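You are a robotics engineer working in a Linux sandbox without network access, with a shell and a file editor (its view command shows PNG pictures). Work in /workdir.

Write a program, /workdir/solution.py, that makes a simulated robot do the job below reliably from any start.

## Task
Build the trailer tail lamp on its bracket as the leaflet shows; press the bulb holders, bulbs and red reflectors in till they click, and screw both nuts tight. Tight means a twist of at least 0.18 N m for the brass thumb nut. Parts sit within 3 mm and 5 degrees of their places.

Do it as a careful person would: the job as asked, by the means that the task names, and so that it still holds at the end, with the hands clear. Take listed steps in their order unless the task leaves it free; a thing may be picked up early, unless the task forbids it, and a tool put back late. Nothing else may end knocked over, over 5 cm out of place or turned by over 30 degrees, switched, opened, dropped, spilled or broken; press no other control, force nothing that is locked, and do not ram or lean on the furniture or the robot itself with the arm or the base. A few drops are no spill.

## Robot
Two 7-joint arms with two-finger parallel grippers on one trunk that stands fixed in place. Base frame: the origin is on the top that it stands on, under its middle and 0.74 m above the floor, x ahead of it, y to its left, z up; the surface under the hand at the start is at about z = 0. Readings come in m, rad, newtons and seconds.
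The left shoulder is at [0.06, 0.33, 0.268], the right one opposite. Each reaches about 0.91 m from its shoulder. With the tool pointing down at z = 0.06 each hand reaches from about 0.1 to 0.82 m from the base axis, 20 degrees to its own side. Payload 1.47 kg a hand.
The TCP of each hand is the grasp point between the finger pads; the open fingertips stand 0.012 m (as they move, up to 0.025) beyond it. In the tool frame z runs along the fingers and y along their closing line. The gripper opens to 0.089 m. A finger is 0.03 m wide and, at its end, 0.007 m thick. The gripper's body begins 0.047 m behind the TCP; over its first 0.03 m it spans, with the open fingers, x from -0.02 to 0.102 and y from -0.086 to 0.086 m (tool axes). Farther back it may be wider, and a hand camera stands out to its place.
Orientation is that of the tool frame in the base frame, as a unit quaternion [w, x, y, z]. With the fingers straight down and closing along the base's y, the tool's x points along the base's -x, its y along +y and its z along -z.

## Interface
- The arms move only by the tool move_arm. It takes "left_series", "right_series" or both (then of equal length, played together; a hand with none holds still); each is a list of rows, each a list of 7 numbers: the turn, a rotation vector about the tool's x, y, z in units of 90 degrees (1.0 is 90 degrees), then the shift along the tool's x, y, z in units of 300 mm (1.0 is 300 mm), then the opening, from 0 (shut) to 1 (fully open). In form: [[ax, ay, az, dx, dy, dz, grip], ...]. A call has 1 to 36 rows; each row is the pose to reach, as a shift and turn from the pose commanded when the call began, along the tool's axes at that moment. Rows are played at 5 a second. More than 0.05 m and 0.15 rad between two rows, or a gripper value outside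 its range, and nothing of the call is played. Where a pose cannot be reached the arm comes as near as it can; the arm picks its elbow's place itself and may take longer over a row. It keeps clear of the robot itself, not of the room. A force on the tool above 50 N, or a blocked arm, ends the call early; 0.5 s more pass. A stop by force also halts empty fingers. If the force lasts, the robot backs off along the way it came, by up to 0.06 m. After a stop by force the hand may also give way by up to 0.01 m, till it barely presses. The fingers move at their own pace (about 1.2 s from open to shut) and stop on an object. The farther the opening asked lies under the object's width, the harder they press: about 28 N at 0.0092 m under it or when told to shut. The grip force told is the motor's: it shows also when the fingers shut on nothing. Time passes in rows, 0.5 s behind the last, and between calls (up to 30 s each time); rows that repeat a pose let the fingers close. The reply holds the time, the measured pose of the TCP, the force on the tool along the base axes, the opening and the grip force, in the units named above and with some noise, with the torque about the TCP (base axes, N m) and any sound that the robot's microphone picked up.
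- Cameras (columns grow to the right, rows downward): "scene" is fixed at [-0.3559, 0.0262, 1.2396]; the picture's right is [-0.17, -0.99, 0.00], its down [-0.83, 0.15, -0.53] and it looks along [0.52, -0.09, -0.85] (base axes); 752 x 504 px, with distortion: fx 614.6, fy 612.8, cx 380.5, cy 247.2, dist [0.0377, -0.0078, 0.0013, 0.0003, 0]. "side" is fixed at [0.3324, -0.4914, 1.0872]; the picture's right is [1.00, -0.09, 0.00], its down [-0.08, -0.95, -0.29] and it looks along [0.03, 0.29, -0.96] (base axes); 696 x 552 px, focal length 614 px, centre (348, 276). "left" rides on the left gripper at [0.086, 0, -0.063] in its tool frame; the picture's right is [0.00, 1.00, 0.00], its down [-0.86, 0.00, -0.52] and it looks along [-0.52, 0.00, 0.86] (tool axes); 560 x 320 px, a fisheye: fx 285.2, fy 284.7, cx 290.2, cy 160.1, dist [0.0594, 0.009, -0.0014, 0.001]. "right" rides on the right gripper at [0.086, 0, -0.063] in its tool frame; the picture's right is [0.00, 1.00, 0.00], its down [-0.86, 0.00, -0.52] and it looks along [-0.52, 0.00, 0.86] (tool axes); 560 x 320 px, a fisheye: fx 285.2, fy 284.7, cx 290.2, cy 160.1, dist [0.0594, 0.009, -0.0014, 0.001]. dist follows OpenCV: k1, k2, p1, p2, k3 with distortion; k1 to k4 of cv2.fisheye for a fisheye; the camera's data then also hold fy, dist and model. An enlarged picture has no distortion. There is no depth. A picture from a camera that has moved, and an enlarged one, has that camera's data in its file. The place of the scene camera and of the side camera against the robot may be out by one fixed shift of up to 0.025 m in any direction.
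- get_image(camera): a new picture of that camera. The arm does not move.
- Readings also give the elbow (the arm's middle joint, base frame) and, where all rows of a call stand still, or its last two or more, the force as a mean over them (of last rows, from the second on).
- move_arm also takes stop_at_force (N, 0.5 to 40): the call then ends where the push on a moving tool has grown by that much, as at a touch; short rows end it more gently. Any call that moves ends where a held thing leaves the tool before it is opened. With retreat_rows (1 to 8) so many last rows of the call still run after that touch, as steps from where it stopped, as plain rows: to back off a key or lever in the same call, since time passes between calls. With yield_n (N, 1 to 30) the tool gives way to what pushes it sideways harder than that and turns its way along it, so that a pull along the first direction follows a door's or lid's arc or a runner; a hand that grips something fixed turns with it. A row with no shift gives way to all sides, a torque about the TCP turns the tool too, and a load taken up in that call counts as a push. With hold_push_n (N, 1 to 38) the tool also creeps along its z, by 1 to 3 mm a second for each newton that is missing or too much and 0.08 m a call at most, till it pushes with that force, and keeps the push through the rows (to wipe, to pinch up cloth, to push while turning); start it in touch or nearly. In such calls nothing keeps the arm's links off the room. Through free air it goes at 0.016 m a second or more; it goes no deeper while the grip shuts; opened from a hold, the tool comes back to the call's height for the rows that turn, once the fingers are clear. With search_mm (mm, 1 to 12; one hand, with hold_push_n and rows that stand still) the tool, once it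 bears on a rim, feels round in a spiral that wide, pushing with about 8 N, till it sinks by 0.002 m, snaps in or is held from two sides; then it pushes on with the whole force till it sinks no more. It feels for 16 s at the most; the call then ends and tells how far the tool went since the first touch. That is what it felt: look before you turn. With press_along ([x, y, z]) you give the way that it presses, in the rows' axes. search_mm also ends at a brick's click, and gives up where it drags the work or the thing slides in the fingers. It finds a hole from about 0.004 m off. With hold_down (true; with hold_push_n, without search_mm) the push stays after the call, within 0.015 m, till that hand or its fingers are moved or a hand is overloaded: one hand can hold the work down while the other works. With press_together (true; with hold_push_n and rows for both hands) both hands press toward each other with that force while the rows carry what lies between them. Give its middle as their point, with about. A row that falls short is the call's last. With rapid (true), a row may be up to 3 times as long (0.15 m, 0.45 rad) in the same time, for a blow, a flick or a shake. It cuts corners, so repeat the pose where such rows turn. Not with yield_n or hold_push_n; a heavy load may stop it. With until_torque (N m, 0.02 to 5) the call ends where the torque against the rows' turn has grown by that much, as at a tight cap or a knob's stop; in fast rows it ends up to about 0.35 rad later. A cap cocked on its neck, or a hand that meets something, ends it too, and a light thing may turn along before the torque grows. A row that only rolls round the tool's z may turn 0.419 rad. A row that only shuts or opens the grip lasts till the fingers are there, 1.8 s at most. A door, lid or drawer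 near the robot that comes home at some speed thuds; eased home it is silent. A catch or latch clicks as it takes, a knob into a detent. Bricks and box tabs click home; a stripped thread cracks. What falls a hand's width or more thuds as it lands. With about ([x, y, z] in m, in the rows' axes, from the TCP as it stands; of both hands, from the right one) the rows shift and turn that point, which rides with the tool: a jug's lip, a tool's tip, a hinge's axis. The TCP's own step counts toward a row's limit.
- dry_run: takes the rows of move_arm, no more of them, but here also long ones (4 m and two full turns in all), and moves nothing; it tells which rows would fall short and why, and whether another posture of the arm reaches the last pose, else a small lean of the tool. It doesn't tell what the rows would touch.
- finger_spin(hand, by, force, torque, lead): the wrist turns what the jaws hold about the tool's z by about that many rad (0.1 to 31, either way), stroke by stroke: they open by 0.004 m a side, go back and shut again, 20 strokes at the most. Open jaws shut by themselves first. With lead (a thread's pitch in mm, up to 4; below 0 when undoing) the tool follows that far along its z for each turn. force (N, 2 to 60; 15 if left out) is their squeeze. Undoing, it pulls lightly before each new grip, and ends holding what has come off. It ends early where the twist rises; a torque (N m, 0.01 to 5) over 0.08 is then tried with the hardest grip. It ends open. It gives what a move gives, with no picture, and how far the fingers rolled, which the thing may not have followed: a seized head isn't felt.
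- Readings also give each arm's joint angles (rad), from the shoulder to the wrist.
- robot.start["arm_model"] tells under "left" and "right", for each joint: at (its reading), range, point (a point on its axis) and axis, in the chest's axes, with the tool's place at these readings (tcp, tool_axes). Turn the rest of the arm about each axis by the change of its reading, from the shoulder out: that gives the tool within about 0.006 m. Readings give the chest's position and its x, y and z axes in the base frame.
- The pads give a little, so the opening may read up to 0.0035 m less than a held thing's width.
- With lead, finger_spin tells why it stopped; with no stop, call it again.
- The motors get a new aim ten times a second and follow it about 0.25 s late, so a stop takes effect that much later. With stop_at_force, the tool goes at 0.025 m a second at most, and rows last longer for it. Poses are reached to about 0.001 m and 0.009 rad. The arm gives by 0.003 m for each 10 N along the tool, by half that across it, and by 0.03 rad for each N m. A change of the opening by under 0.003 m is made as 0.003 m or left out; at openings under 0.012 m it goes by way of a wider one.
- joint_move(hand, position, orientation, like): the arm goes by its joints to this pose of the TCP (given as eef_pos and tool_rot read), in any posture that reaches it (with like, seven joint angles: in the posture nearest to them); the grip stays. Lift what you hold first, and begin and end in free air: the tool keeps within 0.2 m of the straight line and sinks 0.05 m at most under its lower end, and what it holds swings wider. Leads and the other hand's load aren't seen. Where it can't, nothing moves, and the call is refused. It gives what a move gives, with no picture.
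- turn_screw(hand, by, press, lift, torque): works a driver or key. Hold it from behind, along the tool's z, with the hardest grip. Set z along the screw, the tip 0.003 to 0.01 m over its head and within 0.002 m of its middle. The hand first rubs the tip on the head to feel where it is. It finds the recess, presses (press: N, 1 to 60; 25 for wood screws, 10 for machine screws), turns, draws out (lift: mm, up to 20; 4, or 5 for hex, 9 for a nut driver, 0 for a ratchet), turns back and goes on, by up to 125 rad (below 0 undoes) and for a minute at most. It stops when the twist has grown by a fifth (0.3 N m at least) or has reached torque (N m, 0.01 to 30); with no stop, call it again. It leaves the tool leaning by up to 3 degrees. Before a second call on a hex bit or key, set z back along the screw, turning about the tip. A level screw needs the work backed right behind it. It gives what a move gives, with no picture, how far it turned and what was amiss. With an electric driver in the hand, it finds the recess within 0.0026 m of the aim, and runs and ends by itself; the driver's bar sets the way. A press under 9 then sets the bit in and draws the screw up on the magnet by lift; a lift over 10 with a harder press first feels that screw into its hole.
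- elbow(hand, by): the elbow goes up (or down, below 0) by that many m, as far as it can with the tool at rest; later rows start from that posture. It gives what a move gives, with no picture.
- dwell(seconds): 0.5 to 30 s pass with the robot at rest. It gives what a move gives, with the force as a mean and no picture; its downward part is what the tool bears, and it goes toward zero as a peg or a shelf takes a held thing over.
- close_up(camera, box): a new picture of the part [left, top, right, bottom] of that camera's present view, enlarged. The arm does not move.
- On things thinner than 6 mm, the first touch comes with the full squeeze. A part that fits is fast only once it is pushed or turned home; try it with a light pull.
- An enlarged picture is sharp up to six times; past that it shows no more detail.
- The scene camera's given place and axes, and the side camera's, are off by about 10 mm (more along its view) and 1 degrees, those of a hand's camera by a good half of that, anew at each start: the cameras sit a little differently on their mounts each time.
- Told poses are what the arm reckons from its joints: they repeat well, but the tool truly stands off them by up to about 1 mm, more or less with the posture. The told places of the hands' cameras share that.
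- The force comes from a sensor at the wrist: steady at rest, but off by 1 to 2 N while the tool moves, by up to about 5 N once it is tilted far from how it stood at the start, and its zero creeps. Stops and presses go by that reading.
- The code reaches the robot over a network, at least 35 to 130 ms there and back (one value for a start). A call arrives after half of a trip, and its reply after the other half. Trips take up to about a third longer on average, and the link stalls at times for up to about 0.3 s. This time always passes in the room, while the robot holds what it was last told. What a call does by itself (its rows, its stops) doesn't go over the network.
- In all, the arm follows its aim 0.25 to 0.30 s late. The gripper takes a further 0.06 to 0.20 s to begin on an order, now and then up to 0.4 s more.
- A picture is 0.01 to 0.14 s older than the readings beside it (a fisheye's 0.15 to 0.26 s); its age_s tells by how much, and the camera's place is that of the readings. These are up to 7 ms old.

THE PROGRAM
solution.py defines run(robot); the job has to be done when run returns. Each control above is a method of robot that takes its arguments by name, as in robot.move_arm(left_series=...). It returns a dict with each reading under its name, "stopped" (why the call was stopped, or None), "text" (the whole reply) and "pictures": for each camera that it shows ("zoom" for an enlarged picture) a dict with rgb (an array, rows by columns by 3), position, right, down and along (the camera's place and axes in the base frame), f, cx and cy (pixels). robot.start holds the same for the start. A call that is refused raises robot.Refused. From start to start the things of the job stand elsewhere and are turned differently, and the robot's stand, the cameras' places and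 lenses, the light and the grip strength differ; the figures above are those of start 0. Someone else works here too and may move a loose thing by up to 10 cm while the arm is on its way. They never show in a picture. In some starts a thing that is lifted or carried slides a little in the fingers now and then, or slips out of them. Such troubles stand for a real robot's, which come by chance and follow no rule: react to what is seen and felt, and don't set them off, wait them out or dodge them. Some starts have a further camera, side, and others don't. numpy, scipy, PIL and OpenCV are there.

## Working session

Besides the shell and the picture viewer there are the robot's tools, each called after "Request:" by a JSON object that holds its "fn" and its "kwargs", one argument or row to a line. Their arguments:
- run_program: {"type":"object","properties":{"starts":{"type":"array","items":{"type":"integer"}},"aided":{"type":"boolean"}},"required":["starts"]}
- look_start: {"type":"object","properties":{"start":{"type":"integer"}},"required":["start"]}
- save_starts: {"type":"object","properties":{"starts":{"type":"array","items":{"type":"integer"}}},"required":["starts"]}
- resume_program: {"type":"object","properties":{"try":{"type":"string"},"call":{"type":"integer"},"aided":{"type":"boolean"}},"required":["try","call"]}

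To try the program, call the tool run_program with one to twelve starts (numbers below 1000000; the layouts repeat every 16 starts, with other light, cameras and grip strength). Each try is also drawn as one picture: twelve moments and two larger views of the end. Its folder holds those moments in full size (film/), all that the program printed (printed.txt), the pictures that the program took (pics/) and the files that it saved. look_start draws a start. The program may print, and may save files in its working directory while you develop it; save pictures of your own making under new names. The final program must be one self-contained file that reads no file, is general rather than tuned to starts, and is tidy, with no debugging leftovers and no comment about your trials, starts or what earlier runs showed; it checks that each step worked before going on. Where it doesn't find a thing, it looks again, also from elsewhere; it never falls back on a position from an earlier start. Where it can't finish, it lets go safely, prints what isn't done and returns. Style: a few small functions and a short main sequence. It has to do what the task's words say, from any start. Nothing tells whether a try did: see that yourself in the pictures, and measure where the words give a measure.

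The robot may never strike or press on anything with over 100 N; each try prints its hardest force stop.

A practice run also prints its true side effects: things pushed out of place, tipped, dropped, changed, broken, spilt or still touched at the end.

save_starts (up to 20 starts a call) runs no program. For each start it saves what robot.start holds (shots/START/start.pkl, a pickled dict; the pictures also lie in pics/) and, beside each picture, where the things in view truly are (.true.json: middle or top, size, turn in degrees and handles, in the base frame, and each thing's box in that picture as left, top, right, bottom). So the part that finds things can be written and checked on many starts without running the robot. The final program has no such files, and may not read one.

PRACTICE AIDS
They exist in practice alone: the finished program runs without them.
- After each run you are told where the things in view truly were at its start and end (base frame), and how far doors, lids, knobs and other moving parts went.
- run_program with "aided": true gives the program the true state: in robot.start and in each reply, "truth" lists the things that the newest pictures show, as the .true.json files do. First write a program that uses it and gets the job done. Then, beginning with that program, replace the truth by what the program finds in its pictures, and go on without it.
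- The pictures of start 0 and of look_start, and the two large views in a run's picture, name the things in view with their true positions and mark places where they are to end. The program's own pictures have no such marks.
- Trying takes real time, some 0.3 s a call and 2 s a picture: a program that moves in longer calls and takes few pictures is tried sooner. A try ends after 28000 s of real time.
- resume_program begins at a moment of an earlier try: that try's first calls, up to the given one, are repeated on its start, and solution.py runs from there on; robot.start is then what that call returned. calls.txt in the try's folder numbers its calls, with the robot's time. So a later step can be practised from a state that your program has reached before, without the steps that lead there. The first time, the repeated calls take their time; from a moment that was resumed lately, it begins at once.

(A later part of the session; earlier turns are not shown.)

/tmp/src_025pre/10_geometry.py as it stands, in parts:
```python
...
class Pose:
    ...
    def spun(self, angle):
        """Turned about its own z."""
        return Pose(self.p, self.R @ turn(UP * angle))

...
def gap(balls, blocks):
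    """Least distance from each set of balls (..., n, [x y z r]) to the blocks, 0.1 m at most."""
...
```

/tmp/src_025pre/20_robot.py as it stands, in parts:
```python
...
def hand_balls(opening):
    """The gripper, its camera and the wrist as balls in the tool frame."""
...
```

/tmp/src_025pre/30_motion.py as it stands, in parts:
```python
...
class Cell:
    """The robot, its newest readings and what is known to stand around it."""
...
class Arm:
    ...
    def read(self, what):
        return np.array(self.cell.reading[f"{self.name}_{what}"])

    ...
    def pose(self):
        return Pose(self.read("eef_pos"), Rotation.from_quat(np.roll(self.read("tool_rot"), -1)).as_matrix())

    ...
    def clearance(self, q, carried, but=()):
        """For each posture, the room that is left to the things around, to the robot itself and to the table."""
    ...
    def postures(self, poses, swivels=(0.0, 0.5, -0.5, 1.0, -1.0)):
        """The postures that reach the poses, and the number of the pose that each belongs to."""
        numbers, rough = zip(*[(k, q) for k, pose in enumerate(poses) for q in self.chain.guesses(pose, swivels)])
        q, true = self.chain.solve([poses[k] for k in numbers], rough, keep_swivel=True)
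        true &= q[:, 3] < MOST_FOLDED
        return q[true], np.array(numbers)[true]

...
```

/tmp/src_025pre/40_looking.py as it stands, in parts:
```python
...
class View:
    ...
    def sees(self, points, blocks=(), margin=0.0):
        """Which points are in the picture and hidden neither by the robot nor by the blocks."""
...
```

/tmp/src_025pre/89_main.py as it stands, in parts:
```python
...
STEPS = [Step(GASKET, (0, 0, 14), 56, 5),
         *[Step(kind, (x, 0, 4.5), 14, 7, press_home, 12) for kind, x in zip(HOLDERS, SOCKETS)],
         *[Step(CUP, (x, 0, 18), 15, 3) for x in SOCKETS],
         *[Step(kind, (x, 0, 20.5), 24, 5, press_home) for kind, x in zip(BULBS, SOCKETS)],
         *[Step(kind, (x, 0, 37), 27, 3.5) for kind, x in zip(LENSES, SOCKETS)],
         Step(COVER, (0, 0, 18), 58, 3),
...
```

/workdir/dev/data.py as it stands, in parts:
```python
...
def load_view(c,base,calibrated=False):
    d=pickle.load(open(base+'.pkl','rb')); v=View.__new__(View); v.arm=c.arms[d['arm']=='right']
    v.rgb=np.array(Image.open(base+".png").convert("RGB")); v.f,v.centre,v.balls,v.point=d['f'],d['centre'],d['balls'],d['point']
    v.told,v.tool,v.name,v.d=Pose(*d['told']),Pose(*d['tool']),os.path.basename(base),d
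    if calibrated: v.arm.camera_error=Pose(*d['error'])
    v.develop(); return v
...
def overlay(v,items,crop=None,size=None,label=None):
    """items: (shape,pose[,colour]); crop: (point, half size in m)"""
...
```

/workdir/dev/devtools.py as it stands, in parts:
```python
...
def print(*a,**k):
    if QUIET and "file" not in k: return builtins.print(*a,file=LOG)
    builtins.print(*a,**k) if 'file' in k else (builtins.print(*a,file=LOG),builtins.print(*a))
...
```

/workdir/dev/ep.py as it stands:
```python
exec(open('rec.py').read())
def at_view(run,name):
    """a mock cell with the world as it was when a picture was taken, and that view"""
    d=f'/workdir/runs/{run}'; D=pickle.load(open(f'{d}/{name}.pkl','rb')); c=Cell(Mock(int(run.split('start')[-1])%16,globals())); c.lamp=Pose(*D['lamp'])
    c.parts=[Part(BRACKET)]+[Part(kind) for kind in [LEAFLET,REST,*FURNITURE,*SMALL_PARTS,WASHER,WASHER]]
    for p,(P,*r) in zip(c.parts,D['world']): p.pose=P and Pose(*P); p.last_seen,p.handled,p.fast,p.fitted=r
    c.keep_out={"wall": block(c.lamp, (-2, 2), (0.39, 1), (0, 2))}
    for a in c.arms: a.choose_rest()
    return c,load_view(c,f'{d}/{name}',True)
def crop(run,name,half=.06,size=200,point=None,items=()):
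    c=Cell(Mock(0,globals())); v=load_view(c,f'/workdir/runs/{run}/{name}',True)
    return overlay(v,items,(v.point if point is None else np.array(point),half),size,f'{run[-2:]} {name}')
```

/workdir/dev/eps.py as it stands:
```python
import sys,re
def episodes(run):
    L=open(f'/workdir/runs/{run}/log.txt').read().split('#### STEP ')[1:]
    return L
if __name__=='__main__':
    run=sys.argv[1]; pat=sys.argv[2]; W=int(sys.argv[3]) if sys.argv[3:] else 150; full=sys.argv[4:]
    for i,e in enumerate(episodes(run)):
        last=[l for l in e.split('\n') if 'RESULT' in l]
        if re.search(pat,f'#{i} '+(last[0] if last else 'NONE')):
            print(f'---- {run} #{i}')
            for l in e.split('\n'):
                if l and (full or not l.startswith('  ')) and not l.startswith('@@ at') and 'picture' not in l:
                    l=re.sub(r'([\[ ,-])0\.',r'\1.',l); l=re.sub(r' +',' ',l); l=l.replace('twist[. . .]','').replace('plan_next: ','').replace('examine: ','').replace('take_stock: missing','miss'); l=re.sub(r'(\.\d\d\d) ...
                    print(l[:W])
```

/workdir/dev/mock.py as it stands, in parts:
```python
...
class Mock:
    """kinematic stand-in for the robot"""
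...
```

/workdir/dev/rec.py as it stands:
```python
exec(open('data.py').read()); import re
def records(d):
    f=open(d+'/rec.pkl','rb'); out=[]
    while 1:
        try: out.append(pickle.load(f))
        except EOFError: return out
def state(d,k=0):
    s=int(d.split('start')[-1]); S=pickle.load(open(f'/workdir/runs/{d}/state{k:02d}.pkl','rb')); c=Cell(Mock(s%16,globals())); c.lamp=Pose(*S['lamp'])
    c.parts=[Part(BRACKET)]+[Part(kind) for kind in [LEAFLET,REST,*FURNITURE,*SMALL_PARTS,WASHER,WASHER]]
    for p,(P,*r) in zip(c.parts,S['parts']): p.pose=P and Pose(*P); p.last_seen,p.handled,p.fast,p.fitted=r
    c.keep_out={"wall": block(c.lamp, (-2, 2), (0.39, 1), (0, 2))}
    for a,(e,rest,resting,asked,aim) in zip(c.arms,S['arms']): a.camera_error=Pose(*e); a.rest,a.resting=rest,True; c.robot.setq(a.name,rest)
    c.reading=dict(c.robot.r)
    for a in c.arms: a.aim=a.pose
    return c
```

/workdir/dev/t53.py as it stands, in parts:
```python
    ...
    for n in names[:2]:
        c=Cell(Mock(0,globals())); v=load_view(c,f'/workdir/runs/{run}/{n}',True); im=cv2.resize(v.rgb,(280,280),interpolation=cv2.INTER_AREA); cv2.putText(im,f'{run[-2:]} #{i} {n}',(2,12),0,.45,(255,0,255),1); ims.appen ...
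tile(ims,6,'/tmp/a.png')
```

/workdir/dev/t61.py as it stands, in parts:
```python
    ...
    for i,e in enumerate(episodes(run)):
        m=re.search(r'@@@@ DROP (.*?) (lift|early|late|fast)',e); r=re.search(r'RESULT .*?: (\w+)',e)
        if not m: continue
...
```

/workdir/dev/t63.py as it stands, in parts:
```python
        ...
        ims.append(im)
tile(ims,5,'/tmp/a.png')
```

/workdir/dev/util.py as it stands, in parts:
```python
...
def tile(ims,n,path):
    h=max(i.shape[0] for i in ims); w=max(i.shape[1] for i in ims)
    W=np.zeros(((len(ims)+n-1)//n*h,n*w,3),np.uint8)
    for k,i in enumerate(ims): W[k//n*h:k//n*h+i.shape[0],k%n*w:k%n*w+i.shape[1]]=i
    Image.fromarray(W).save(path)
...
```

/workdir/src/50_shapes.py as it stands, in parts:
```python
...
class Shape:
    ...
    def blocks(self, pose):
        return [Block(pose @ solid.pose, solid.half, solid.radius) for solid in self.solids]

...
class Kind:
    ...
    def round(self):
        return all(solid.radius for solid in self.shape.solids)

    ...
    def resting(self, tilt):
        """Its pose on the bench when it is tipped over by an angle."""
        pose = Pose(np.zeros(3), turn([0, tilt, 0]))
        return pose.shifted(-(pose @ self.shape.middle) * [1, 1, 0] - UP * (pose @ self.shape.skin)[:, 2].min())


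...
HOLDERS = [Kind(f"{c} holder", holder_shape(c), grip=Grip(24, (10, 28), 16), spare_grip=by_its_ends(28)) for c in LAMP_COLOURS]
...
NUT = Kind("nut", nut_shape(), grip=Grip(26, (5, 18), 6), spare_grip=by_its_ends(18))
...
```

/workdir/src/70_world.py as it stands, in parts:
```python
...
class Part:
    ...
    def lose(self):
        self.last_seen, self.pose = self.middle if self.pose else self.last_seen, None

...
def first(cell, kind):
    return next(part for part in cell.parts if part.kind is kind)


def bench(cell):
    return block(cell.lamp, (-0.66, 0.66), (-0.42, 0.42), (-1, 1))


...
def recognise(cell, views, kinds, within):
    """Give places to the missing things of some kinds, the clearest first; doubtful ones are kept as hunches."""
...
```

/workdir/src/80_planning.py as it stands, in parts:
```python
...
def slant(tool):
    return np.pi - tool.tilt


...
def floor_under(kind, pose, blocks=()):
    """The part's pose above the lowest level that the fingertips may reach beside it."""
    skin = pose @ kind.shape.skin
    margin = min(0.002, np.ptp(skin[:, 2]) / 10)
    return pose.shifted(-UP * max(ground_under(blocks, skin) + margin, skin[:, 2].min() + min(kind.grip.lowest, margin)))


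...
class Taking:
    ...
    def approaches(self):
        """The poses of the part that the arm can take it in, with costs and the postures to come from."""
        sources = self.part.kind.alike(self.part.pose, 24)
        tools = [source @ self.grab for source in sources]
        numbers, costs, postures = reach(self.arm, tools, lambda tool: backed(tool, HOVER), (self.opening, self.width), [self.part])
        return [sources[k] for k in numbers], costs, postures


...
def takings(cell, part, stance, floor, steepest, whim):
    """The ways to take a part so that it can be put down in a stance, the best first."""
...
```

```bash
cd /workdir/dev; export OMP_NUM_THREADS=1 OPENBLAS_NUM_THREADS=1; cat > t70.py <<'E'
exec(open('ep.py').read())
from eps import episodes
ims=[]; C=Cell(Mock(0,globals()))
for s,i,P,half,cnt in [('105',6,[0.155,-0.25,0.026],.05,7),('108',6,[0.008,0.127,0.026],.05,7),('100',0,[0.377,0.39,0.009],.17,2),('99',14,[0.534,0.447,0.008],.06,1),('97',3,[.31,-.217,.012],.12,1)]:
    run='026_start'+s; e=episodes(run)[i]; e=e[e.index('@@@@ DROP'):]; L=[]; P=np.array(P)
    for n in re.findall(r'picture (v\d{4})',e)[:30]:
        d=pickle.load(open(f'/workdir/runs/{run}/{n}.pkl','rb'))
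        if np.linalg.norm(d['point']-P)>.25: continue
        v=load_view(C,f'/workdir/runs/{run}/{n}',True)
        if v.sees(P[None])[0]: L.append(n); ims.append(overlay(v,[],(P,half),270,f'{s} {n}'))
        if len(L)==cnt: break
    print(s,L)
tile(ims,6,'/tmp/a.png')
E
timeout 300 python3 -u t70.py
```

```text
105 ['v0347', 'v0350', 'v0353', 'v0356', 'v0360', 'v0363']
108 ['v0286', 'v0289', 'v0292', 'v0296', 'v0299', 'v0302', 'v0310']
100 ['v0089', 'v0093']
99 ['v0690']
97 ['v0281']
```

View /tmp/a.png

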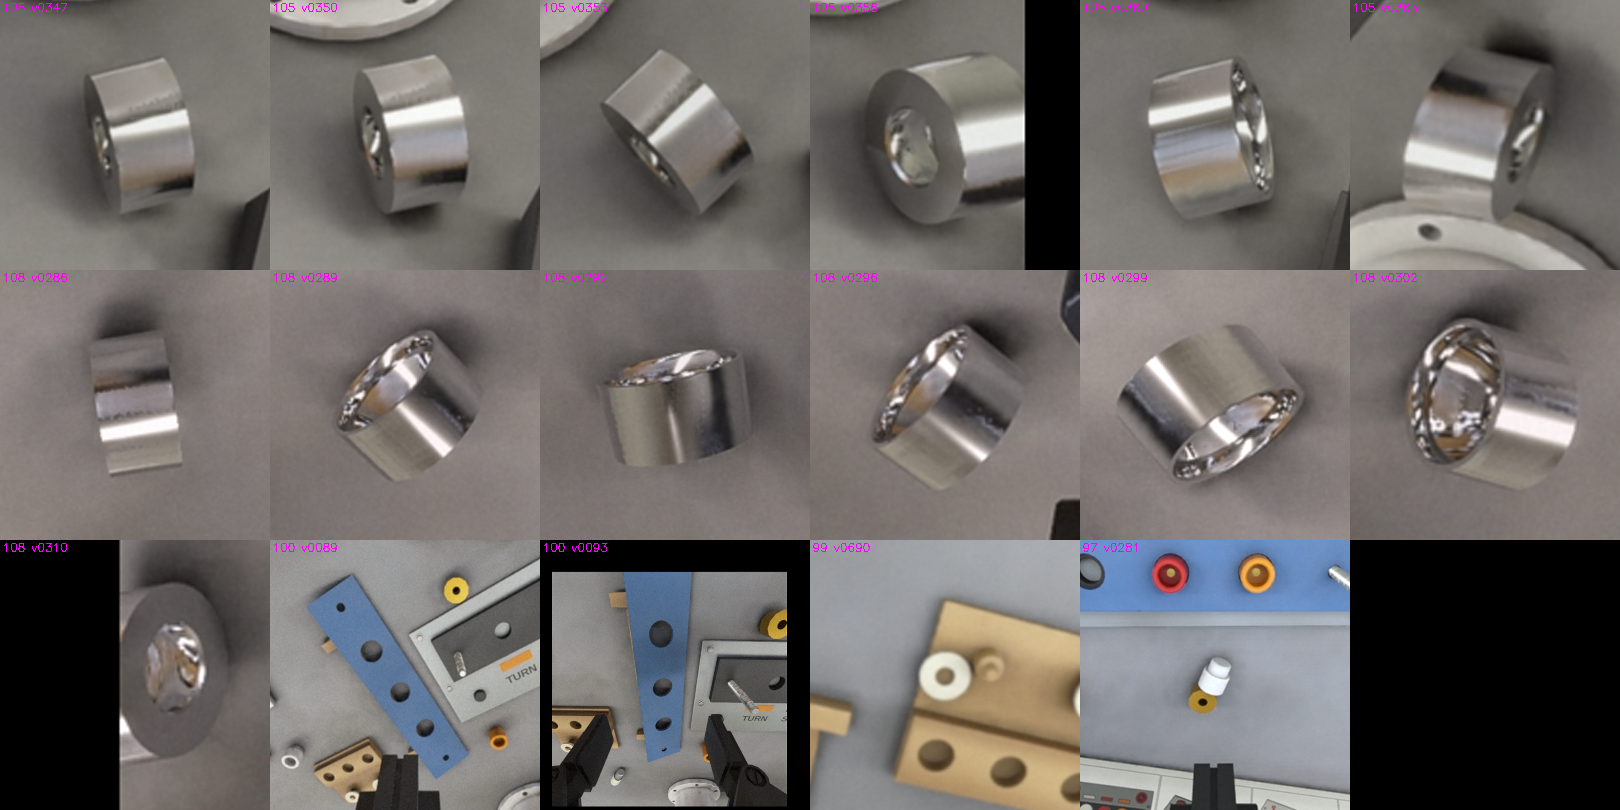

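```bash
cd /workdir/dev; export OMP_NUM_THREADS=1 OPENBLAS_NUM_THREADS=1; python3 eps.py 026_start100 "#0" 135 full | grep -v "^miss" | sed -n '14,34p'; cat > t67.py <<'E'
exec(open('ep.py').read()); import time
c,v=at_view('026_start97','v0281'); kind=HOLDERS[2]; part=first(c,kind); part.lose(); part.handled=True
recognise(c,[v],[kind],bench(c)); st=STEPS[3]; print(part.middle,part.pose.tilt,[p.middle for p in c.parts if p.kind is NUT])
stance=kind.resting(np.pi/2); ways=takings(c,part,stance,floor_under(kind,stance),1.25,0); print(len(ways)); t=time.time()
print([(w.arm.name[0],round(float(w.cost),1),round(float(slant(part.pose@w.hold)),2),len(w.approaches[0])) for w in ways[:400] if w.approaches[0]][:10],time.time()-t)
w=ways[0]
for a in c.arms:
    for sp in (0,np.pi):
        T=(part.pose@w.grab).spun(sp); q,k=a.postures([T]); hand=hand_balls(.033); hand[hand[:,3]>.01,3]+=.003
        print(a.name,len(q),a.clearance(q,hand,[part]).max(0) if len(q) else '', [(str(p),round(float(gap(np.c_[T@hand[:,:3],hand[:,3]],p.kind.shape.blocks(p.pose))),4)) for p in c.parts if p.pose and p is not part and gap(np.c_[T@hand[:,:3],hand[:,3]],p.kind.shape.blocks(p.pose))<.003])
E
timeout 300 python3 -u t67.py
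```

```text
 [82] 156s move_ l p[.361,.429,.09] F[-.4,.0,-1.1] w0.060 
@@@@ DROP gasket early from [.361 .429 .072]
 [83] 159s move_ l p[.363,.379,.110] F[-.1,-.3,-.1] w0.071 
 [84] 161s move_ l p[.363,.379,.110] F[-.3,-.5,-.2] w0.0 
the gasket slipped out of the fingers; trying again
 [85] 162s move_ l p[.363,.379,.130] F[-.2,-.2,-.4] w0.0 
 [86] 163s move_ r p[.328,-.476,.692] F[.5,1.4,.4] w0.088 
 [87] 165s joint l p[.436,.338,.312] F[-.5,.0,-.4] w0.0 
== gasket FIT left cost0.5 slants .00 .00 open0.078  from [.362 .405 .012] to [.370 .200 .019 ]
 [90] 170s move_ l p[.436,.339,.312] F[-.3,-.1,.1] w0.077 
 [91] 172s joint l p[.363,.406,.100] F[.0,-.4,.0] w0.077 
v0093 gasket .55 -> [.363 .406 .012 ] yaw-3.126 tilt0.000
v0093 gasket .56 -> [.363 .406 .012 ] yaw0.016 tilt0.000
v0093 gasket .33 -> [.299 .405 .012] yaw0.015 tilt0.000
v0093 gasket .56 -> [.363 .406 .012 ] yaw-3.125 tilt0.000
v0093 gasket .56 -> [.363 .406 .012 ] yaw0.016 tilt0.000
v0093 gasket .31 -> [ .356 .407 -. ] yaw0.018 tilt0.000
v0093 gasket .39 -> [ .421 .408 -. ] yaw-3.124 tilt0.000
 [94] 175s move_ l p[.363,.407,.080] F[-.2,-.3,.0] w0.077 
 [95] 176s move_ l p[.363,.407,.079] F[-.2,-.5,-.2] w0.077 
 [96] 177s move_ l p[.363,.405,.079] F[-.1,-.3,-.1] w0.077 
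[ 0.3109 -0.2163  0.0106] 1.6677081176633435 [array([0.2699, 0.0906, 0.0099]), array([ 0.3337, -0.2285,  0.0096])]
0
[] 2.6226043701171875e-06Traceback (most recent call last):
  File "/workdir/dev/t67.py", line 6, in <module>
    w=ways[0]
      ~~~~^^^
IndexError: list index out of range
```

```bash
cd /workdir && ls src dev && wc -l src/*.py && cat src/10_geometry.py src/20_robot.py src/30_motion.py
```

```text
dev:
ba.py
base0.py
bound.pkl
data.py
devtools.py
drop.py
dry_samples.pkl
e1.py
e10.py
e11.py
e12.py
e13.py
e14.py
e15.py
e16.py
e2.py
e3.py
e4.py
e5.py
e6.py
e7.py
e8.py
e9.py
ed.py
ed1.py
ed2.py
ed3.py
ep.py
eps.py
exp_common.py
lg.sh
lib.py
log.sh
mk.sh
mock.py
p1.py
p2.py
p3.py
p4.py
p5.py
rec.py
sheet.py
t1.py
t10.py
t11.py
t12.py
t13.py
t14.py
t15.py
t16.py
t17.py
t2.py
t20.py
t21.py
t22.py
t23.py
t24.py
t25.py
t26.py
t27.py
t28.py
t29.py
t3.py
t30.py
t31.py
t32.py
t33.py
t34.py
t35.py
t36.py
t37.py
t38.py
t39.py
t4.py
t40.py
t41.py
t42.py
t43.py
t44.py
t45.py
t46.py
t47.py
t48.py
t49.py
t5.py
t50.py
t51.py
t52.py
t53.py
t54.py
t55.py
t56.py
t57.py
t58.py
t59.py
t6.py
t60.py
t61.py
t62.py
t63.py
t64.py
t65.py
t66.py
t67.py
t68.py
t69.py
t7.py
t70.py
t8.py
t9.py
tune.py
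util.py

src:
10_geometry.py
20_robot.py
30_motion.py
40_looking.py
50_shapes.py
60_seeing.py
70_world.py
80_planning.py
85_handling.py
89_main.py
  181 src/10_geometry.py
  112 src/20_robot.py
  257 src/30_motion.py
  121 src/40_looking.py
  248 src/50_shapes.py
  111 src/60_seeing.py
  247 src/70_world.py
  193 src/80_planning.py
  203 src/85_handling.py
   91 src/89_main.py
 1764 total
import itertools
from contextlib import suppress
from dataclasses import dataclass, field
from functools import cached_property, lru_cache

import cv2
import numpy as np
from scipy.optimize import least_squares
from scipy.sparse.csgraph import dijkstra
from scipy.spatial.transform import Rotation

UP = np.array([0.0, 0.0, 1.0])
FULL_OPEN = 0.089


class Trouble(Exception):
    """A step did not work out."""


class OutOfReach(Trouble):
    """An arm stopped short of where it was sent."""


class Stuck(Exception):
    """The job cannot go on."""


# ---------------------------------------------------------------- geometry

def unit(v):
    return v / (np.linalg.norm(v, axis=-1, keepdims=True) + 1e-12)


def turn(vector):
    return Rotation.from_rotvec(vector).as_matrix()


def turn_vector(matrix):
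    return Rotation.from_matrix(matrix).as_rotvec()


def heading(v):
    return np.arctan2(v[1], v[0])


def level(yaw):
    return np.stack([np.cos(yaw), np.sin(yaw), 0.0 * yaw], -1)


def around(count):
    return np.arange(count) * 2 * np.pi / count


def grid(xs, ys, step, z=0.0):
    x, y = np.meshgrid(np.arange(xs[0], xs[1] + 1e-9, step), np.arange(ys[0], ys[1] + 1e-9, step))
    return np.c_[x.ravel(), y.ravel(), np.full(x.size, z)]


@dataclass
class Pose:
    """A frame: its origin p and its axes as the columns of R."""
    p: np.ndarray
    R: np.ndarray = field(default_factory=lambda: np.eye(3))

    def __matmul__(self, other):
        if isinstance(other, Pose):
            return Pose(self @ other.p, self.R @ other.R)
        return np.asarray(other) @ self.R.T + self.p

    def inverse(self):
        return Pose(-self.p @ self.R, self.R.T)

    def shifted(self, by):
        return Pose(self.p + by, self.R)

    def nudged(self, change):
        """Shifted by change[:3] and turned about its origin by change[3:], both in the parent's axes."""
        return Pose(self.p + change[:3], turn(change[3:]) @ self.R)

    def spun(self, angle):
        """Turned about its own z."""
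        return Pose(self.p, self.R @ turn(UP * angle))

    @property
    def yaw(self):
        return heading(self.R[:, 0])

    @property
    def tilt(self):
        return np.arccos(np.clip(self.R[2, 2], -1.0, 1.0))


def lies(pose):
    return abs(pose.R[2, 2]) < 0.8


def upright(p, yaw=0.0):
    return Pose(np.array(p, float), turn(UP * yaw))


def downward(p, yaw, lean=0.0):
    """Tool pose with its camera toward yaw; a lean above 0 points the fingers that way too."""
    return Pose(np.array(p, float), turn(UP * yaw) @ np.diag([1.0, -1.0, -1.0]) @ turn([0.0, lean, 0.0]))


@dataclass
class Block:
    """An obstacle: a box of given half sizes, grown sideways by a radius."""
    pose: Pose
    half: tuple
    radius: float = 0.0

    def distance(self, points):
        d = np.abs((points - self.pose.p) @ self.pose.R) - self.half
        flat = np.maximum(d[..., :2], 0.0)
        side = np.hypot(flat[..., 0], flat[..., 1]) + np.minimum(d[..., :2].max(-1), 0.0) - self.radius
        return np.hypot(np.maximum(side, 0.0), np.maximum(d[..., 2], 0.0)) + np.minimum(np.maximum(side, d[..., 2]), 0.0)

    @property
    def top(self):
        return self.pose.p[2] + self.half[2]

    def under(self, points):
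        """For which points the block is level and lies straight below or above."""
        return (self.distance(points * [1, 1, 0] + UP * self.pose.p[2]) < 0) & (abs(self.pose.R[2, 2]) > 0.998)

    @cached_property
    def faces(self):
        """Outward normals of planes that enclose the block, and how far they lie from its middle."""
        normals = np.r_[level(around(24 if self.radius else 4)), [UP, -UP]]
        return normals @ self.pose.R.T, np.abs(normals) @ self.half + 0.99 * self.radius * (normals[:, 2] == 0)

    def hides(self, eye, points, margin=0.0):
        """Which points lie behind the block, grown by a margin, as seen from the eye."""
        normals, limits = self.faces
        rate = normals @ (points - eye).T + 1e-12
        reach = (limits + margin - normals @ (eye - self.pose.p))[:, None] / rate
        return np.where(rate < 0, reach, 0.0).max(0) < np.where(rate > 0, reach, 1.0).min(0, initial=1.0)


def block(frame, xs, ys, zs, radius=0.0):
    span = np.array([xs, ys, zs], float)
    return Block(frame @ Pose(span.mean(1)), np.ptp(span, axis=1) / 2, radius)


def post(p, radius, height):
    return block(upright(p), (0, 0), (0, 0), (0, height), radius)


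def gap(balls, blocks):
    """Least distance from each set of balls (..., n, [x y z r]) to the blocks, 0.1 m at most."""
    least = np.full(balls.shape[:-2], 0.1)
    for b in blocks:
        near = np.abs(balls[..., :3] - b.pose.p).max(-1) - balls[..., 3] < np.linalg.norm(b.half) + b.radius + 0.1
        if near.any():
            d = np.full(near.shape, 0.1)
            d[near] = b.distance(balls[near][:, :3]) - balls[near][:, 3]
            least = np.minimum(least, d.min(-1))
    return least


def ball_gap(balls, others):
    """Least distance from each set of balls to another set (one for all, or one each)."""
    d = np.linalg.norm(balls[..., :, None, :3] - others[..., None, :, :3], axis=-1)
    return (d - balls[..., :, None, 3] - others[..., None, :, 3]).min((-1, -2))


def ball_row(a, b, radius, count):
    return [[*p, radius] for p in np.linspace(a, b, count)]


def balls_hide(balls, eye, points):
    """Which points lie behind any of the balls, as seen from the eye."""
    centres, hidden = balls[:, :3] - eye, []
    ranges = np.linalg.norm(centres, axis=1)
    for sight in np.array_split(points - eye, 1 + len(points) // 4000):
        behind = np.linalg.norm(sight, axis=1, keepdims=True) > ranges - balls[:, 3]
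        hidden.append(((unit(sight) @ centres.T > np.sqrt(np.maximum(ranges ** 2 - balls[:, 3] ** 2, 0.0))) & behind).any(1))
    return np.concatenate(hidden)


# ---------------------------------------------------------------- the robot's shape and kinematics

def tip_reach(opening):
    """How far the fingertips stand beyond the TCP."""
    return np.sqrt(0.055 ** 2 - (0.0355 - (FULL_OPEN - opening) / 2) ** 2) - 0.030


def hand_balls(opening):
    """The gripper, its camera and the wrist as balls in the tool frame."""
    tip, half, k = tip_reach(opening), opening / 2, opening / FULL_OPEN
    balls = [[0.088, 0, -0.075, 0.022], [0.055, 0, -0.11, 0.014], [-0.04, 0, -0.1, 0.024]]
    balls += ball_row([0, -0.028, -0.07], [0, 0.028, -0.07], 0.026, 3)
    balls += ball_row([0, -0.02, -0.11], [0, 0.02, -0.11], 0.034, 2)
    balls += ball_row([0, 0, -0.15], [0, 0, -0.255], 0.046, 4)
    for s in (-1, 1):
        balls += ball_row([-0.0115, s * (half + 0.0035), tip - 0.0035], [0.0115, s * (half + 0.0035), tip - 0.0035], 0.0038, 5)
        for back in (0.016, 0.028, 0.04):
            balls += ball_row([-0.009, s * (half + 0.0065), tip - back], [0.009, s * (half + 0.0065), tip - back], 0.0072, 3)
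        balls += ball_row([0, s * (half + 0.011), tip - 0.046], [0, s * (0.048 + 0.03 * k), -0.036 - 0.031 * k], 0.011, 3)
    return np.array(balls)


def robot_blocks():
    """The parts of the robot that stand still: the mast and the feet of the arms."""
    origin = upright([0, 0, 0])
    blocks = [post([0, 0, 0], 0.05, 0.085), block(origin, (-0.115, 0.075), (-0.035, 0.035), (0.085, 0.11)),
              block(Pose(np.array([0, 0, 0.11]), turn([0, -0.272, 0])), (0, 0), (0, 0), (0, 0.65), 0.035),
              block(origin, (-0.2, -0.06), (-0.09, 0.09), (0.74, 0.92))]
    for y in (-0.33, 0.33):
        blocks += [post([0.06, y, 0], 0.064, 0.012), post([0.06, y, 0], 0.047, 0.2),
                   block(upright([0.06, y, 0]), (-0.085, 0), (-0.025, 0.025), (0.015, 0.055))]
    return blocks


FOOT_GUARDS = np.array([[x, y, z, 0.07] for y in (-0.33, 0.33) for x, z in ((0.075, 0.061), (0.06, 0.169), (0.03, 0.05))])


def raised(pose, height):
    """A pose lifted by a height: straight up, or slanting away from an arm's foot that is close by."""
    away = min((pose.p - FOOT_GUARDS[:, :3]) * [1, 1, 0], key=np.linalg.norm)
    return pose.shifted(height * (UP + 0.25 * unit(away) * (np.linalg.norm(away) < 0.11)))


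class Chain:
    """Kinematics of one arm, for many postures at once."""

    def __init__(self, model, chest):
        self.at, (self.low, self.high) = np.array(model["at"]), np.array(model["range"]).T
        self.points, self.axes = np.array(model["point"]) + chest, unit(np.array(model["axis"]))
        self.tool = Pose(np.array(model["tcp"]) + chest, Rotation.from_matrix(np.array(model["tool_axes"]).T).as_matrix())
        self.shoulder, self.sense = self.points[0], np.sign(self.axes[0, 2])
        shoulder, _, upper, elbow, wrist = self.points[:5]
        fore = wrist + self.axes[4] * ((elbow - wrist) @ self.axes[4])
        self.links = [(0, ball_row(shoulder - 0.03 * self.axes[1], shoulder + 0.03 * self.axes[1], 0.062, 2)),
                      (1, ball_row(shoulder * 0.7 + upper * 0.3, upper * 0.8 + shoulder * 0.2, 0.062, 3)),
                      (2, [[*elbow, 0.08]]),
                      (3, ball_row(fore * 0.8 + wrist * 0.2, fore * 0.2 + wrist * 0.8, 0.056, 4)),
                      (4, [[*wrist, 0.058]])]

    def motions(self, q):
        """How each link has moved from the model's posture: turns (n, 7, 3, 3) and shifts (n, 7, 3)."""
        R, t, turns, shifts = np.eye(3), np.zeros(3), [], []
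        for point, axis, angle in zip(self.points, self.axes, (q - self.at).T):
            step = turn(angle[:, None] * axis)
            t = t + (R @ (point - step @ point)[..., None])[..., 0]
            R = R @ step
            turns.append(R)
            shifts.append(t)
        return np.stack(turns, 1), np.stack(shifts, 1)

    def poses(self, q):
        turns, shifts = self.motions(q)
        return [Pose(t, R) @ self.tool for R, t in zip(turns[:, 6], shifts[:, 6])]

    def balls(self, q, carried):
        """The arm's balls, followed by those given in the tool frame, for each posture."""
        R, t = self.motions(q)
        groups = self.links + [(6, np.c_[self.tool @ carried[:, :3], carried[:, 3]])]
        link = np.concatenate([[k] * len(b) for k, b in groups])
        rest = np.concatenate([b for _, b in groups])
        centres = np.einsum("nkij,kj->nki", R[:, link], rest[:, :3]) + t[:, link]
        return np.concatenate([centres, np.broadcast_to(rest[:, 3:], centres.shape[:2] + (1,))], -1)

    def solve(self, poses, q, keep_swivel=False):
        """Postures for the tool poses, near the guesses q; and which of them are true."""
        p, R, q = np.array([a.p for a in poses]), np.array([a.R for a in poses]), np.array(q, float)
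        for _ in range(30):
            turns, shifts = self.motions(q)
            tcp = turns[:, 6] @ self.tool.p + shifts[:, 6]
            miss = np.c_[p - tcp, 0.3 * turn_vector(R @ (turns[:, 6] @ self.tool.R).transpose(0, 2, 1))]
            axes = np.einsum("nkij,kj->nki", turns, self.axes)
            points = np.einsum("nkij,kj->nki", turns, self.points) + shifts
            J = np.concatenate([np.cross(axes, tcp[:, None] - points), 0.3 * axes], -1)
            J[:, 2] *= not keep_swivel
            step = (J @ np.linalg.solve(J.transpose(0, 2, 1) @ J + 1e-4 * np.eye(6), miss[..., None]))[..., 0]
            if np.abs(step).max() < 1e-5:
                break
            q += step / np.maximum(1.0, np.abs(step).max(1, keepdims=True) / 0.5)
            q[:, ::2] = (q[:, ::2] + np.pi) % (2 * np.pi) - np.pi
            q[:, 1::2] = np.clip(q[:, 1::2], self.low[1::2] + 0.06, self.high[1::2] - 0.06)
        return q, (np.linalg.norm(miss, axis=1) < 5e-4) & (np.abs(q[:, ::2]) < self.high[::2] - [0.06, 0.06, 0.06, 0.12]).all(1)

    def guesses(self, pose, swivels):
        """Rough elbow-up postures for a tool pose; close to the arm's foot, also with the wrist turned over."""
        wrist = pose.p - 0.2 * pose.R[:, 2] - self.shoulder
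        base, roll = self.sense * heading(wrist), self.sense * (heading(wrist) - pose.yaw)
        found = [[base - 0.7 * s, -0.1, s, 2.0, 0.0, 1.1, roll] for s in swivels]
        if np.hypot(*wrist[:2]) < 0.23:
            found += [[base - 1.25 * s, -0.1, 1.25 * s, 2.75, np.pi, -0.6, roll + np.pi] for s in swivels if s]
        return found


# ---------------------------------------------------------------- moving the arms

JOINT_WEIGHTS = np.array([1.0, 1.0, 1.0, 1.0, 0.7, 0.7, 0.35])
MOST_FOLDED = 2.92  # with its elbow bent further, an arm swings it about
ON_THE_WAY = np.array([0.015, 0.004, 0.05])  # room kept from things, from the robot and from the table


class Cell:
    """The robot, its newest readings and what is known to stand around it."""

    def __init__(self, robot):
        self.robot, self.reading, self.random = robot, robot.start, np.random.default_rng(0)
        self.own, self.keep_out, self.lamp, self.parts, self.hunches, self.clicks = robot_blocks(), {}, None, [], [], 0
        self.arms = [Arm(self, "left"), Arm(self, "right")]

    def call(self, control, **arguments):
        reply = getattr(self.robot, control)(**arguments)
        if "left_eef_pos" in reply:
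            self.reading = reply
        self.clicks += any(line.startswith("heard") and ("snap" in line or "click" in line) for line in reply["text"].splitlines())
        return reply

    def blocks(self, but=()):
        """The blocks of all things whose places are known."""
        return [b for part in self.parts if part.pose and part not in but for b in part.kind.shape.blocks(part.pose)]


class Arm:
    """One arm. Once it has a rest posture, it waits there whenever the other arm works."""

    def __init__(self, cell, name):
        self.cell, self.name, start = cell, name, cell.robot.start
        self.chain = Chain(start["arm_model"][name], np.array(start["chest position"]))
        self.camera_error, self.asked, self.aim = Pose(np.zeros(3)), FULL_OPEN, self.pose
        self.plan = self.load = self.in_hand = self.hover = self.rest = None
        self.resting, self.shunned = False, np.full((1, 7), 9.0)

    def read(self, what):
        return np.array(self.cell.reading[f"{self.name}_{what}"])

    @property
    def other(self):
        return self.cell.arms[self.name == "left"]

    @property
    def pose(self):
        return Pose(self.read("eef_pos"), Rotation.from_quat(np.roll(self.read("tool_rot"), -1)).as_matrix())

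    @property
    def opening(self):
        return float(np.clip(self.read("gripper_width"), 0.0, FULL_OPEN))

    @property
    def joints(self):
        return self.read("joint angles")

    @property
    def force(self):
        return self.read("mean force" if f"{self.name}_mean force" in self.cell.reading else "contact_force")

    def carried(self):
        """The balls of the hand and of what it holds, in the tool frame."""
        hand = hand_balls(self.opening)
        return hand if self.load is None else np.r_[hand, self.load.kind.shape.balls(self.in_hand)]

    def clearance(self, q, carried, but=()):
        """For each posture, the room that is left to the things around, to the robot itself and to the table."""
        balls = self.chain.balls(q, carried)
        waiting = self.other.joints if self.other.rest is None else self.other.rest
        other = self.other.chain.balls(waiting[None], hand_balls(FULL_OPEN))[0]
        big, own = balls[0, :, 3] > 0.02, balls[0, :, 3] > 0.003
        guards = np.r_[FOOT_GUARDS, [[*self.other.chain.shoulder, 0.143]]]
        robot = [gap(balls[:, 2:], self.cell.own), ball_gap(balls[:, 5:][:, own[5:]], guards) + 0.002,
                 ball_gap(balls[:, big], other[other[:, 3] > 0.02]) - 0.051, ball_gap(balls[:, 10:][:, big[10:]], balls[:, :4]) - 0.005]
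        things = gap(balls, [*self.cell.blocks(but), *self.cell.keep_out.values()])
        return np.c_[things, np.min(robot, 0), (balls[..., 2] - balls[..., 3]).min(1)]

    def postures(self, poses, swivels=(0.0, 0.5, -0.5, 1.0, -1.0)):
        """The postures that reach the poses, and the number of the pose that each belongs to."""
        numbers, rough = zip(*[(k, q) for k, pose in enumerate(poses) for q in self.chain.guesses(pose, swivels)])
        q, true = self.chain.solve([poses[k] for k in numbers], rough, keep_swivel=True)
        true &= q[:, 3] < MOST_FOLDED
        return q[true], np.array(numbers)[true]

    def awkwardness(self, q):
        """A cost for postures that are twisted, folded, stretched, near a stop or like one that could not be reached."""
        to_stop = np.minimum(q - self.chain.low, self.chain.high - q).min(1)
        like_shunned = np.clip(1 - np.linalg.norm((q[:, None] - self.shunned) * JOINT_WEIGHTS, axis=2) / 0.8, 0, 1).sum(1)
        folded = np.maximum(0, q[:, 3] - 2.8) * np.maximum(0, q[:, 5] - 0.6)
        return (0.3 * np.abs(q[:, 2]) + 0.05 * q[:, 4] ** 2 + 15 * folded + np.maximum(0, 0.9 - q[:, 3])
                + 2 * np.maximum(0, 0.3 - to_stop) + 4 * like_shunned)

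    def distance(self, q):
        return np.linalg.norm((q - self.joints) * JOINT_WEIGHTS, axis=1)

    def waypoints(self, ends):
        """Clear postures to pass through between two ends: above and round them, between them and over the table."""
        random, foot = self.cell.random, self.chain.shoulder * [1, 1, 0]
        shifts = np.r_[np.outer([0.04, 0.08, 0.15, 0.25], UP), random.uniform([-0.1, -0.15, -0.03], [0.25, 0.15, 0.15], (40, 3))]
        near = [(pose.shifted(shift), q) for pose, q in zip(self.chain.poses(ends), ends) for shift in shifts]
        spots = [downward(foot + level(a) * r + UP * (0.11 + 0.4 * z ** 2), a + roll)
                 for a, r, z, roll in random.uniform([-2.6, 0.22, 0.0, -2.6], [2.6, 0.6, 1.0, 2.6], (80, 4))]
        between = ends[0] + np.outer(np.clip(random.uniform(-0.5, 1.5, 140), 0, 1), ends[1] - ends[0])
        q = np.r_[self.chain.solve(*zip(*near))[0], self.postures(spots, (0.0,))[0],
                  between + random.normal(0, 0.25, between.shape) + [0, -0.1, 0, 0, 0, 0.1, 0]]
        q = q[((q > self.chain.low + 0.05) & (q < self.chain.high - 0.05)).all(1)]
        return q[(self.clearance(q, self.carried()) > ON_THE_WAY + 0.005).all(1)]

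    def route(self, goal):
        """Postures that lead to the goal with nothing in between, or None. A load is kept low."""
        carried, nodes = self.carried(), np.array([self.joints, goal])
        ends = self.clearance(nodes, carried)

        @lru_cache(None)
        def free(a, b):
            steps = np.linspace(nodes[a], nodes[b], 3 + int(np.abs(nodes[a] - nodes[b]) @ JOINT_WEIGHTS / 0.06))
            need = np.min([ON_THE_WAY] + [np.minimum(0.8 * ends[k], ends[k]) - 0.002 for k in (a, b) if k < 2], 0)
            return (self.clearance(steps, carried) > need).all()

        if free(0, 1):
            return [goal]
        nodes = np.r_[nodes, self.waypoints(nodes)]
        height = np.array([pose.p[2] for pose in self.chain.poses(nodes)]) * (4.0 if self.load else 0.0)
        apart = np.linalg.norm((nodes[:, None] - nodes) * JOINT_WEIGHTS, axis=2)
        near = np.argsort(np.argsort(apart)) < np.where(np.arange(len(nodes)) < 2, 40, 16)[:, None]
        cost = (near | near.T) * (apart + 0.1) * (1 + height[:, None] + height)
        while True:
            before, way = dijkstra(cost, indices=0, return_predecessors=True)[1], [1]
            while way[0] > 0:
                way.insert(0, before[way[0]])
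            if way[0] < 0:
                return None
            blocked = [(a, b) for a, b in zip(way, way[1:]) if not free(a, b)]
            for a, b in blocked:
                cost[a, b] = cost[b, a] = 0.0
            if not blocked:
                legs = [0]
                while legs[-1] != 1:
                    legs.append(next(b for b in way[::-1] if free(legs[-1], b)))
                return list(nodes[legs[1:]])

    def jump(self, posture):
        """Go by the joints to a posture, if the tool runs nearly straight on the way and the robot agrees."""
        poses = self.chain.poses(np.linspace(self.joints, posture, 9))
        path, goal = np.array([pose.p for pose in poses]), poses[-1]
        if np.abs(path - np.linspace(path[0], path[-1], 9)).max() > 0.12 or path[:, 2].min() < path[[0, -1], 2].min() - 0.035:
            return False
        try:
            reply = self.cell.call("joint_move", hand=self.name, position=goal.p.tolist(), like=posture.tolist(),
                                   orientation=np.roll(Rotation.from_matrix(goal.R).as_quat(), 1).tolist())
        except self.cell.robot.Refused:
            return False
        if self.heed(reply, goal)["stopped"]:
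            raise Trouble(f"the {self.name} arm was stopped on its way")
        return True

    def swing(self, goal):
        """Go straight by the joints to a posture, in shorter legs where need be; False where the arm went astray."""
        start, done, share = self.joints, 0.0, 1.0
        self.resting, self.hover = False, None
        while done < 1:
            posture = start + (goal - start) * (done + share)
            if not self.jump(posture):
                if share * np.abs(goal - start).max() > 0.25:
                    share /= 2
                    continue
                self.move(self.chain.poses(posture[None])[0])
            if self.distance(posture[None])[0] > 0.7:
                if np.linalg.norm(self.chain.poses(goal[None])[0].p - self.pose.p) < 0.03 and np.abs(goal - posture)[6] < 0.8:
                    self.move(self.chain.poses(goal[None])[0])
                return False
            done += share
        return True

    def stands_for(self, posture):
        """Whether the arm is clear of everything and holds the tool just as that posture would."""
        miss = self.chain.poses(posture[None])[0].inverse() @ self.pose
        close = np.linalg.norm(np.r_[miss.p, 0.1 * turn_vector(miss.R)]) < 0.005
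        return close and self.clearance(self.joints[None], self.carried())[0, 0] > ON_THE_WAY[0]

    def travel(self, goal, tries=3):
        """Go to a posture round whatever is in the way; False where there is no way."""
        if self.other.rest is not None and not self.other.resting:
            self.other.park()
        for _ in range(tries):
            way = self.route(goal)
            with suppress(OutOfReach):
                if way and (all(self.swing(node) for node in way) or self.stands_for(goal)):
                    self.hover = self.aim
                    return True
        self.shun(goal)
        return False

    def shun(self, posture):
        self.shunned = np.r_[self.shunned, [posture]]

    def park(self):
        if not self.travel(self.rest, tries=5):
            raise Trouble(f"the {self.name} arm finds no way out of the other's way")
        self.resting = True

    def choose_rest(self):
        """Settle on a raised posture to wait in, turned away from the other arm as far as there is room."""
        outward = np.sign(self.chain.shoulder[1]) * self.chain.sense
        q = np.array([[outward * a, -0.5, 0.0, 1.3, 0.0, 1.7, 0.0] for a in np.arange(-0.5, 0.6, 0.1)])
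        free = np.logical_and.accumulate(self.clearance(q, self.carried())[:, 0] > 0.04)
        self.rest = q[max(free.sum() - 1, 0)]
        self.park()

    def heed(self, reply, goal):
        """Keep track of where the arm was sent, and notice when its load is gone or it falls short."""
        short = "out of reach" in reply["text"]
        self.aim = self.pose if reply["stopped"] or short or goal is None else goal
        if self.load and (self.opening < self.load.kind.grip.width / 2 or "left the tool" in (reply["stopped"] or "")):
            part, self.load = self.load, None
            part.last_seen = self.pose @ self.in_hand.p
            raise Trouble(f"the {part} slipped out of the fingers")
        if short and goal and np.linalg.norm(goal.p - self.pose.p) > 0.003:
            self.shun(self.joints)
            raise OutOfReach(f"the {self.name} arm cannot get there")
        return reply

    def rows(self, goal, step):
        shift, spin = (goal.p - self.aim.p) @ self.aim.R, turn_vector(self.aim.R.T @ goal.R)
        count = int(min(32, max(np.linalg.norm(shift) / step, np.linalg.norm(spin) / 0.12))) + 1
        return [[*(spin * k / (np.pi / 2)), *(shift * k / 0.3), self.asked / FULL_OPEN] for k in np.arange(1, count + 1) / count]

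    def move(self, goal, step=0.03, linger=0, **options):
        """Go straight to a pose, in rows of about the given length."""
        rows = self.rows(goal, step)
        reply = self.cell.call("move_arm", **{self.name + "_series": np.array(rows + rows[-1:] * linger).tolist()}, **options)
        return self.heed(reply, None if "hold_push_n" in options else goal)

    def correct(self, goal):
        """Take out what the arm misses a pose by."""
        for share in (0.9, 0.6):
            miss = np.r_[goal.p - self.pose.p, turn_vector(goal.R @ self.pose.R.T)]
            if np.linalg.norm(miss * [1, 1, 0.5, 0.05, 0.05, 0.1]) > 0.0005:
                self.move(self.aim.nudged(share * miss))

    def home_in(self, goal):
        self.move(goal, 0.012)
        self.correct(goal)

    def feel(self, by, force=3.5, step=0.002):
        """Move slowly by a shift; True where the tool touched something on the way."""
        return bool(self.move(self.aim.shifted(by), step, stop_at_force=force)["stopped"])

    def push(self, force, seconds, **options):
        """Press straight down with a force, for a while."""
        return self.move(self.aim, linger=int(5 * seconds), hold_push_n=force, press_along=(-UP @ self.aim.R).tolist(), **options)

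    def set_fingers(self, opening):
        self.asked = float(np.clip(opening, 0.0, FULL_OPEN))
        return self.move(self.aim, linger=1)
```

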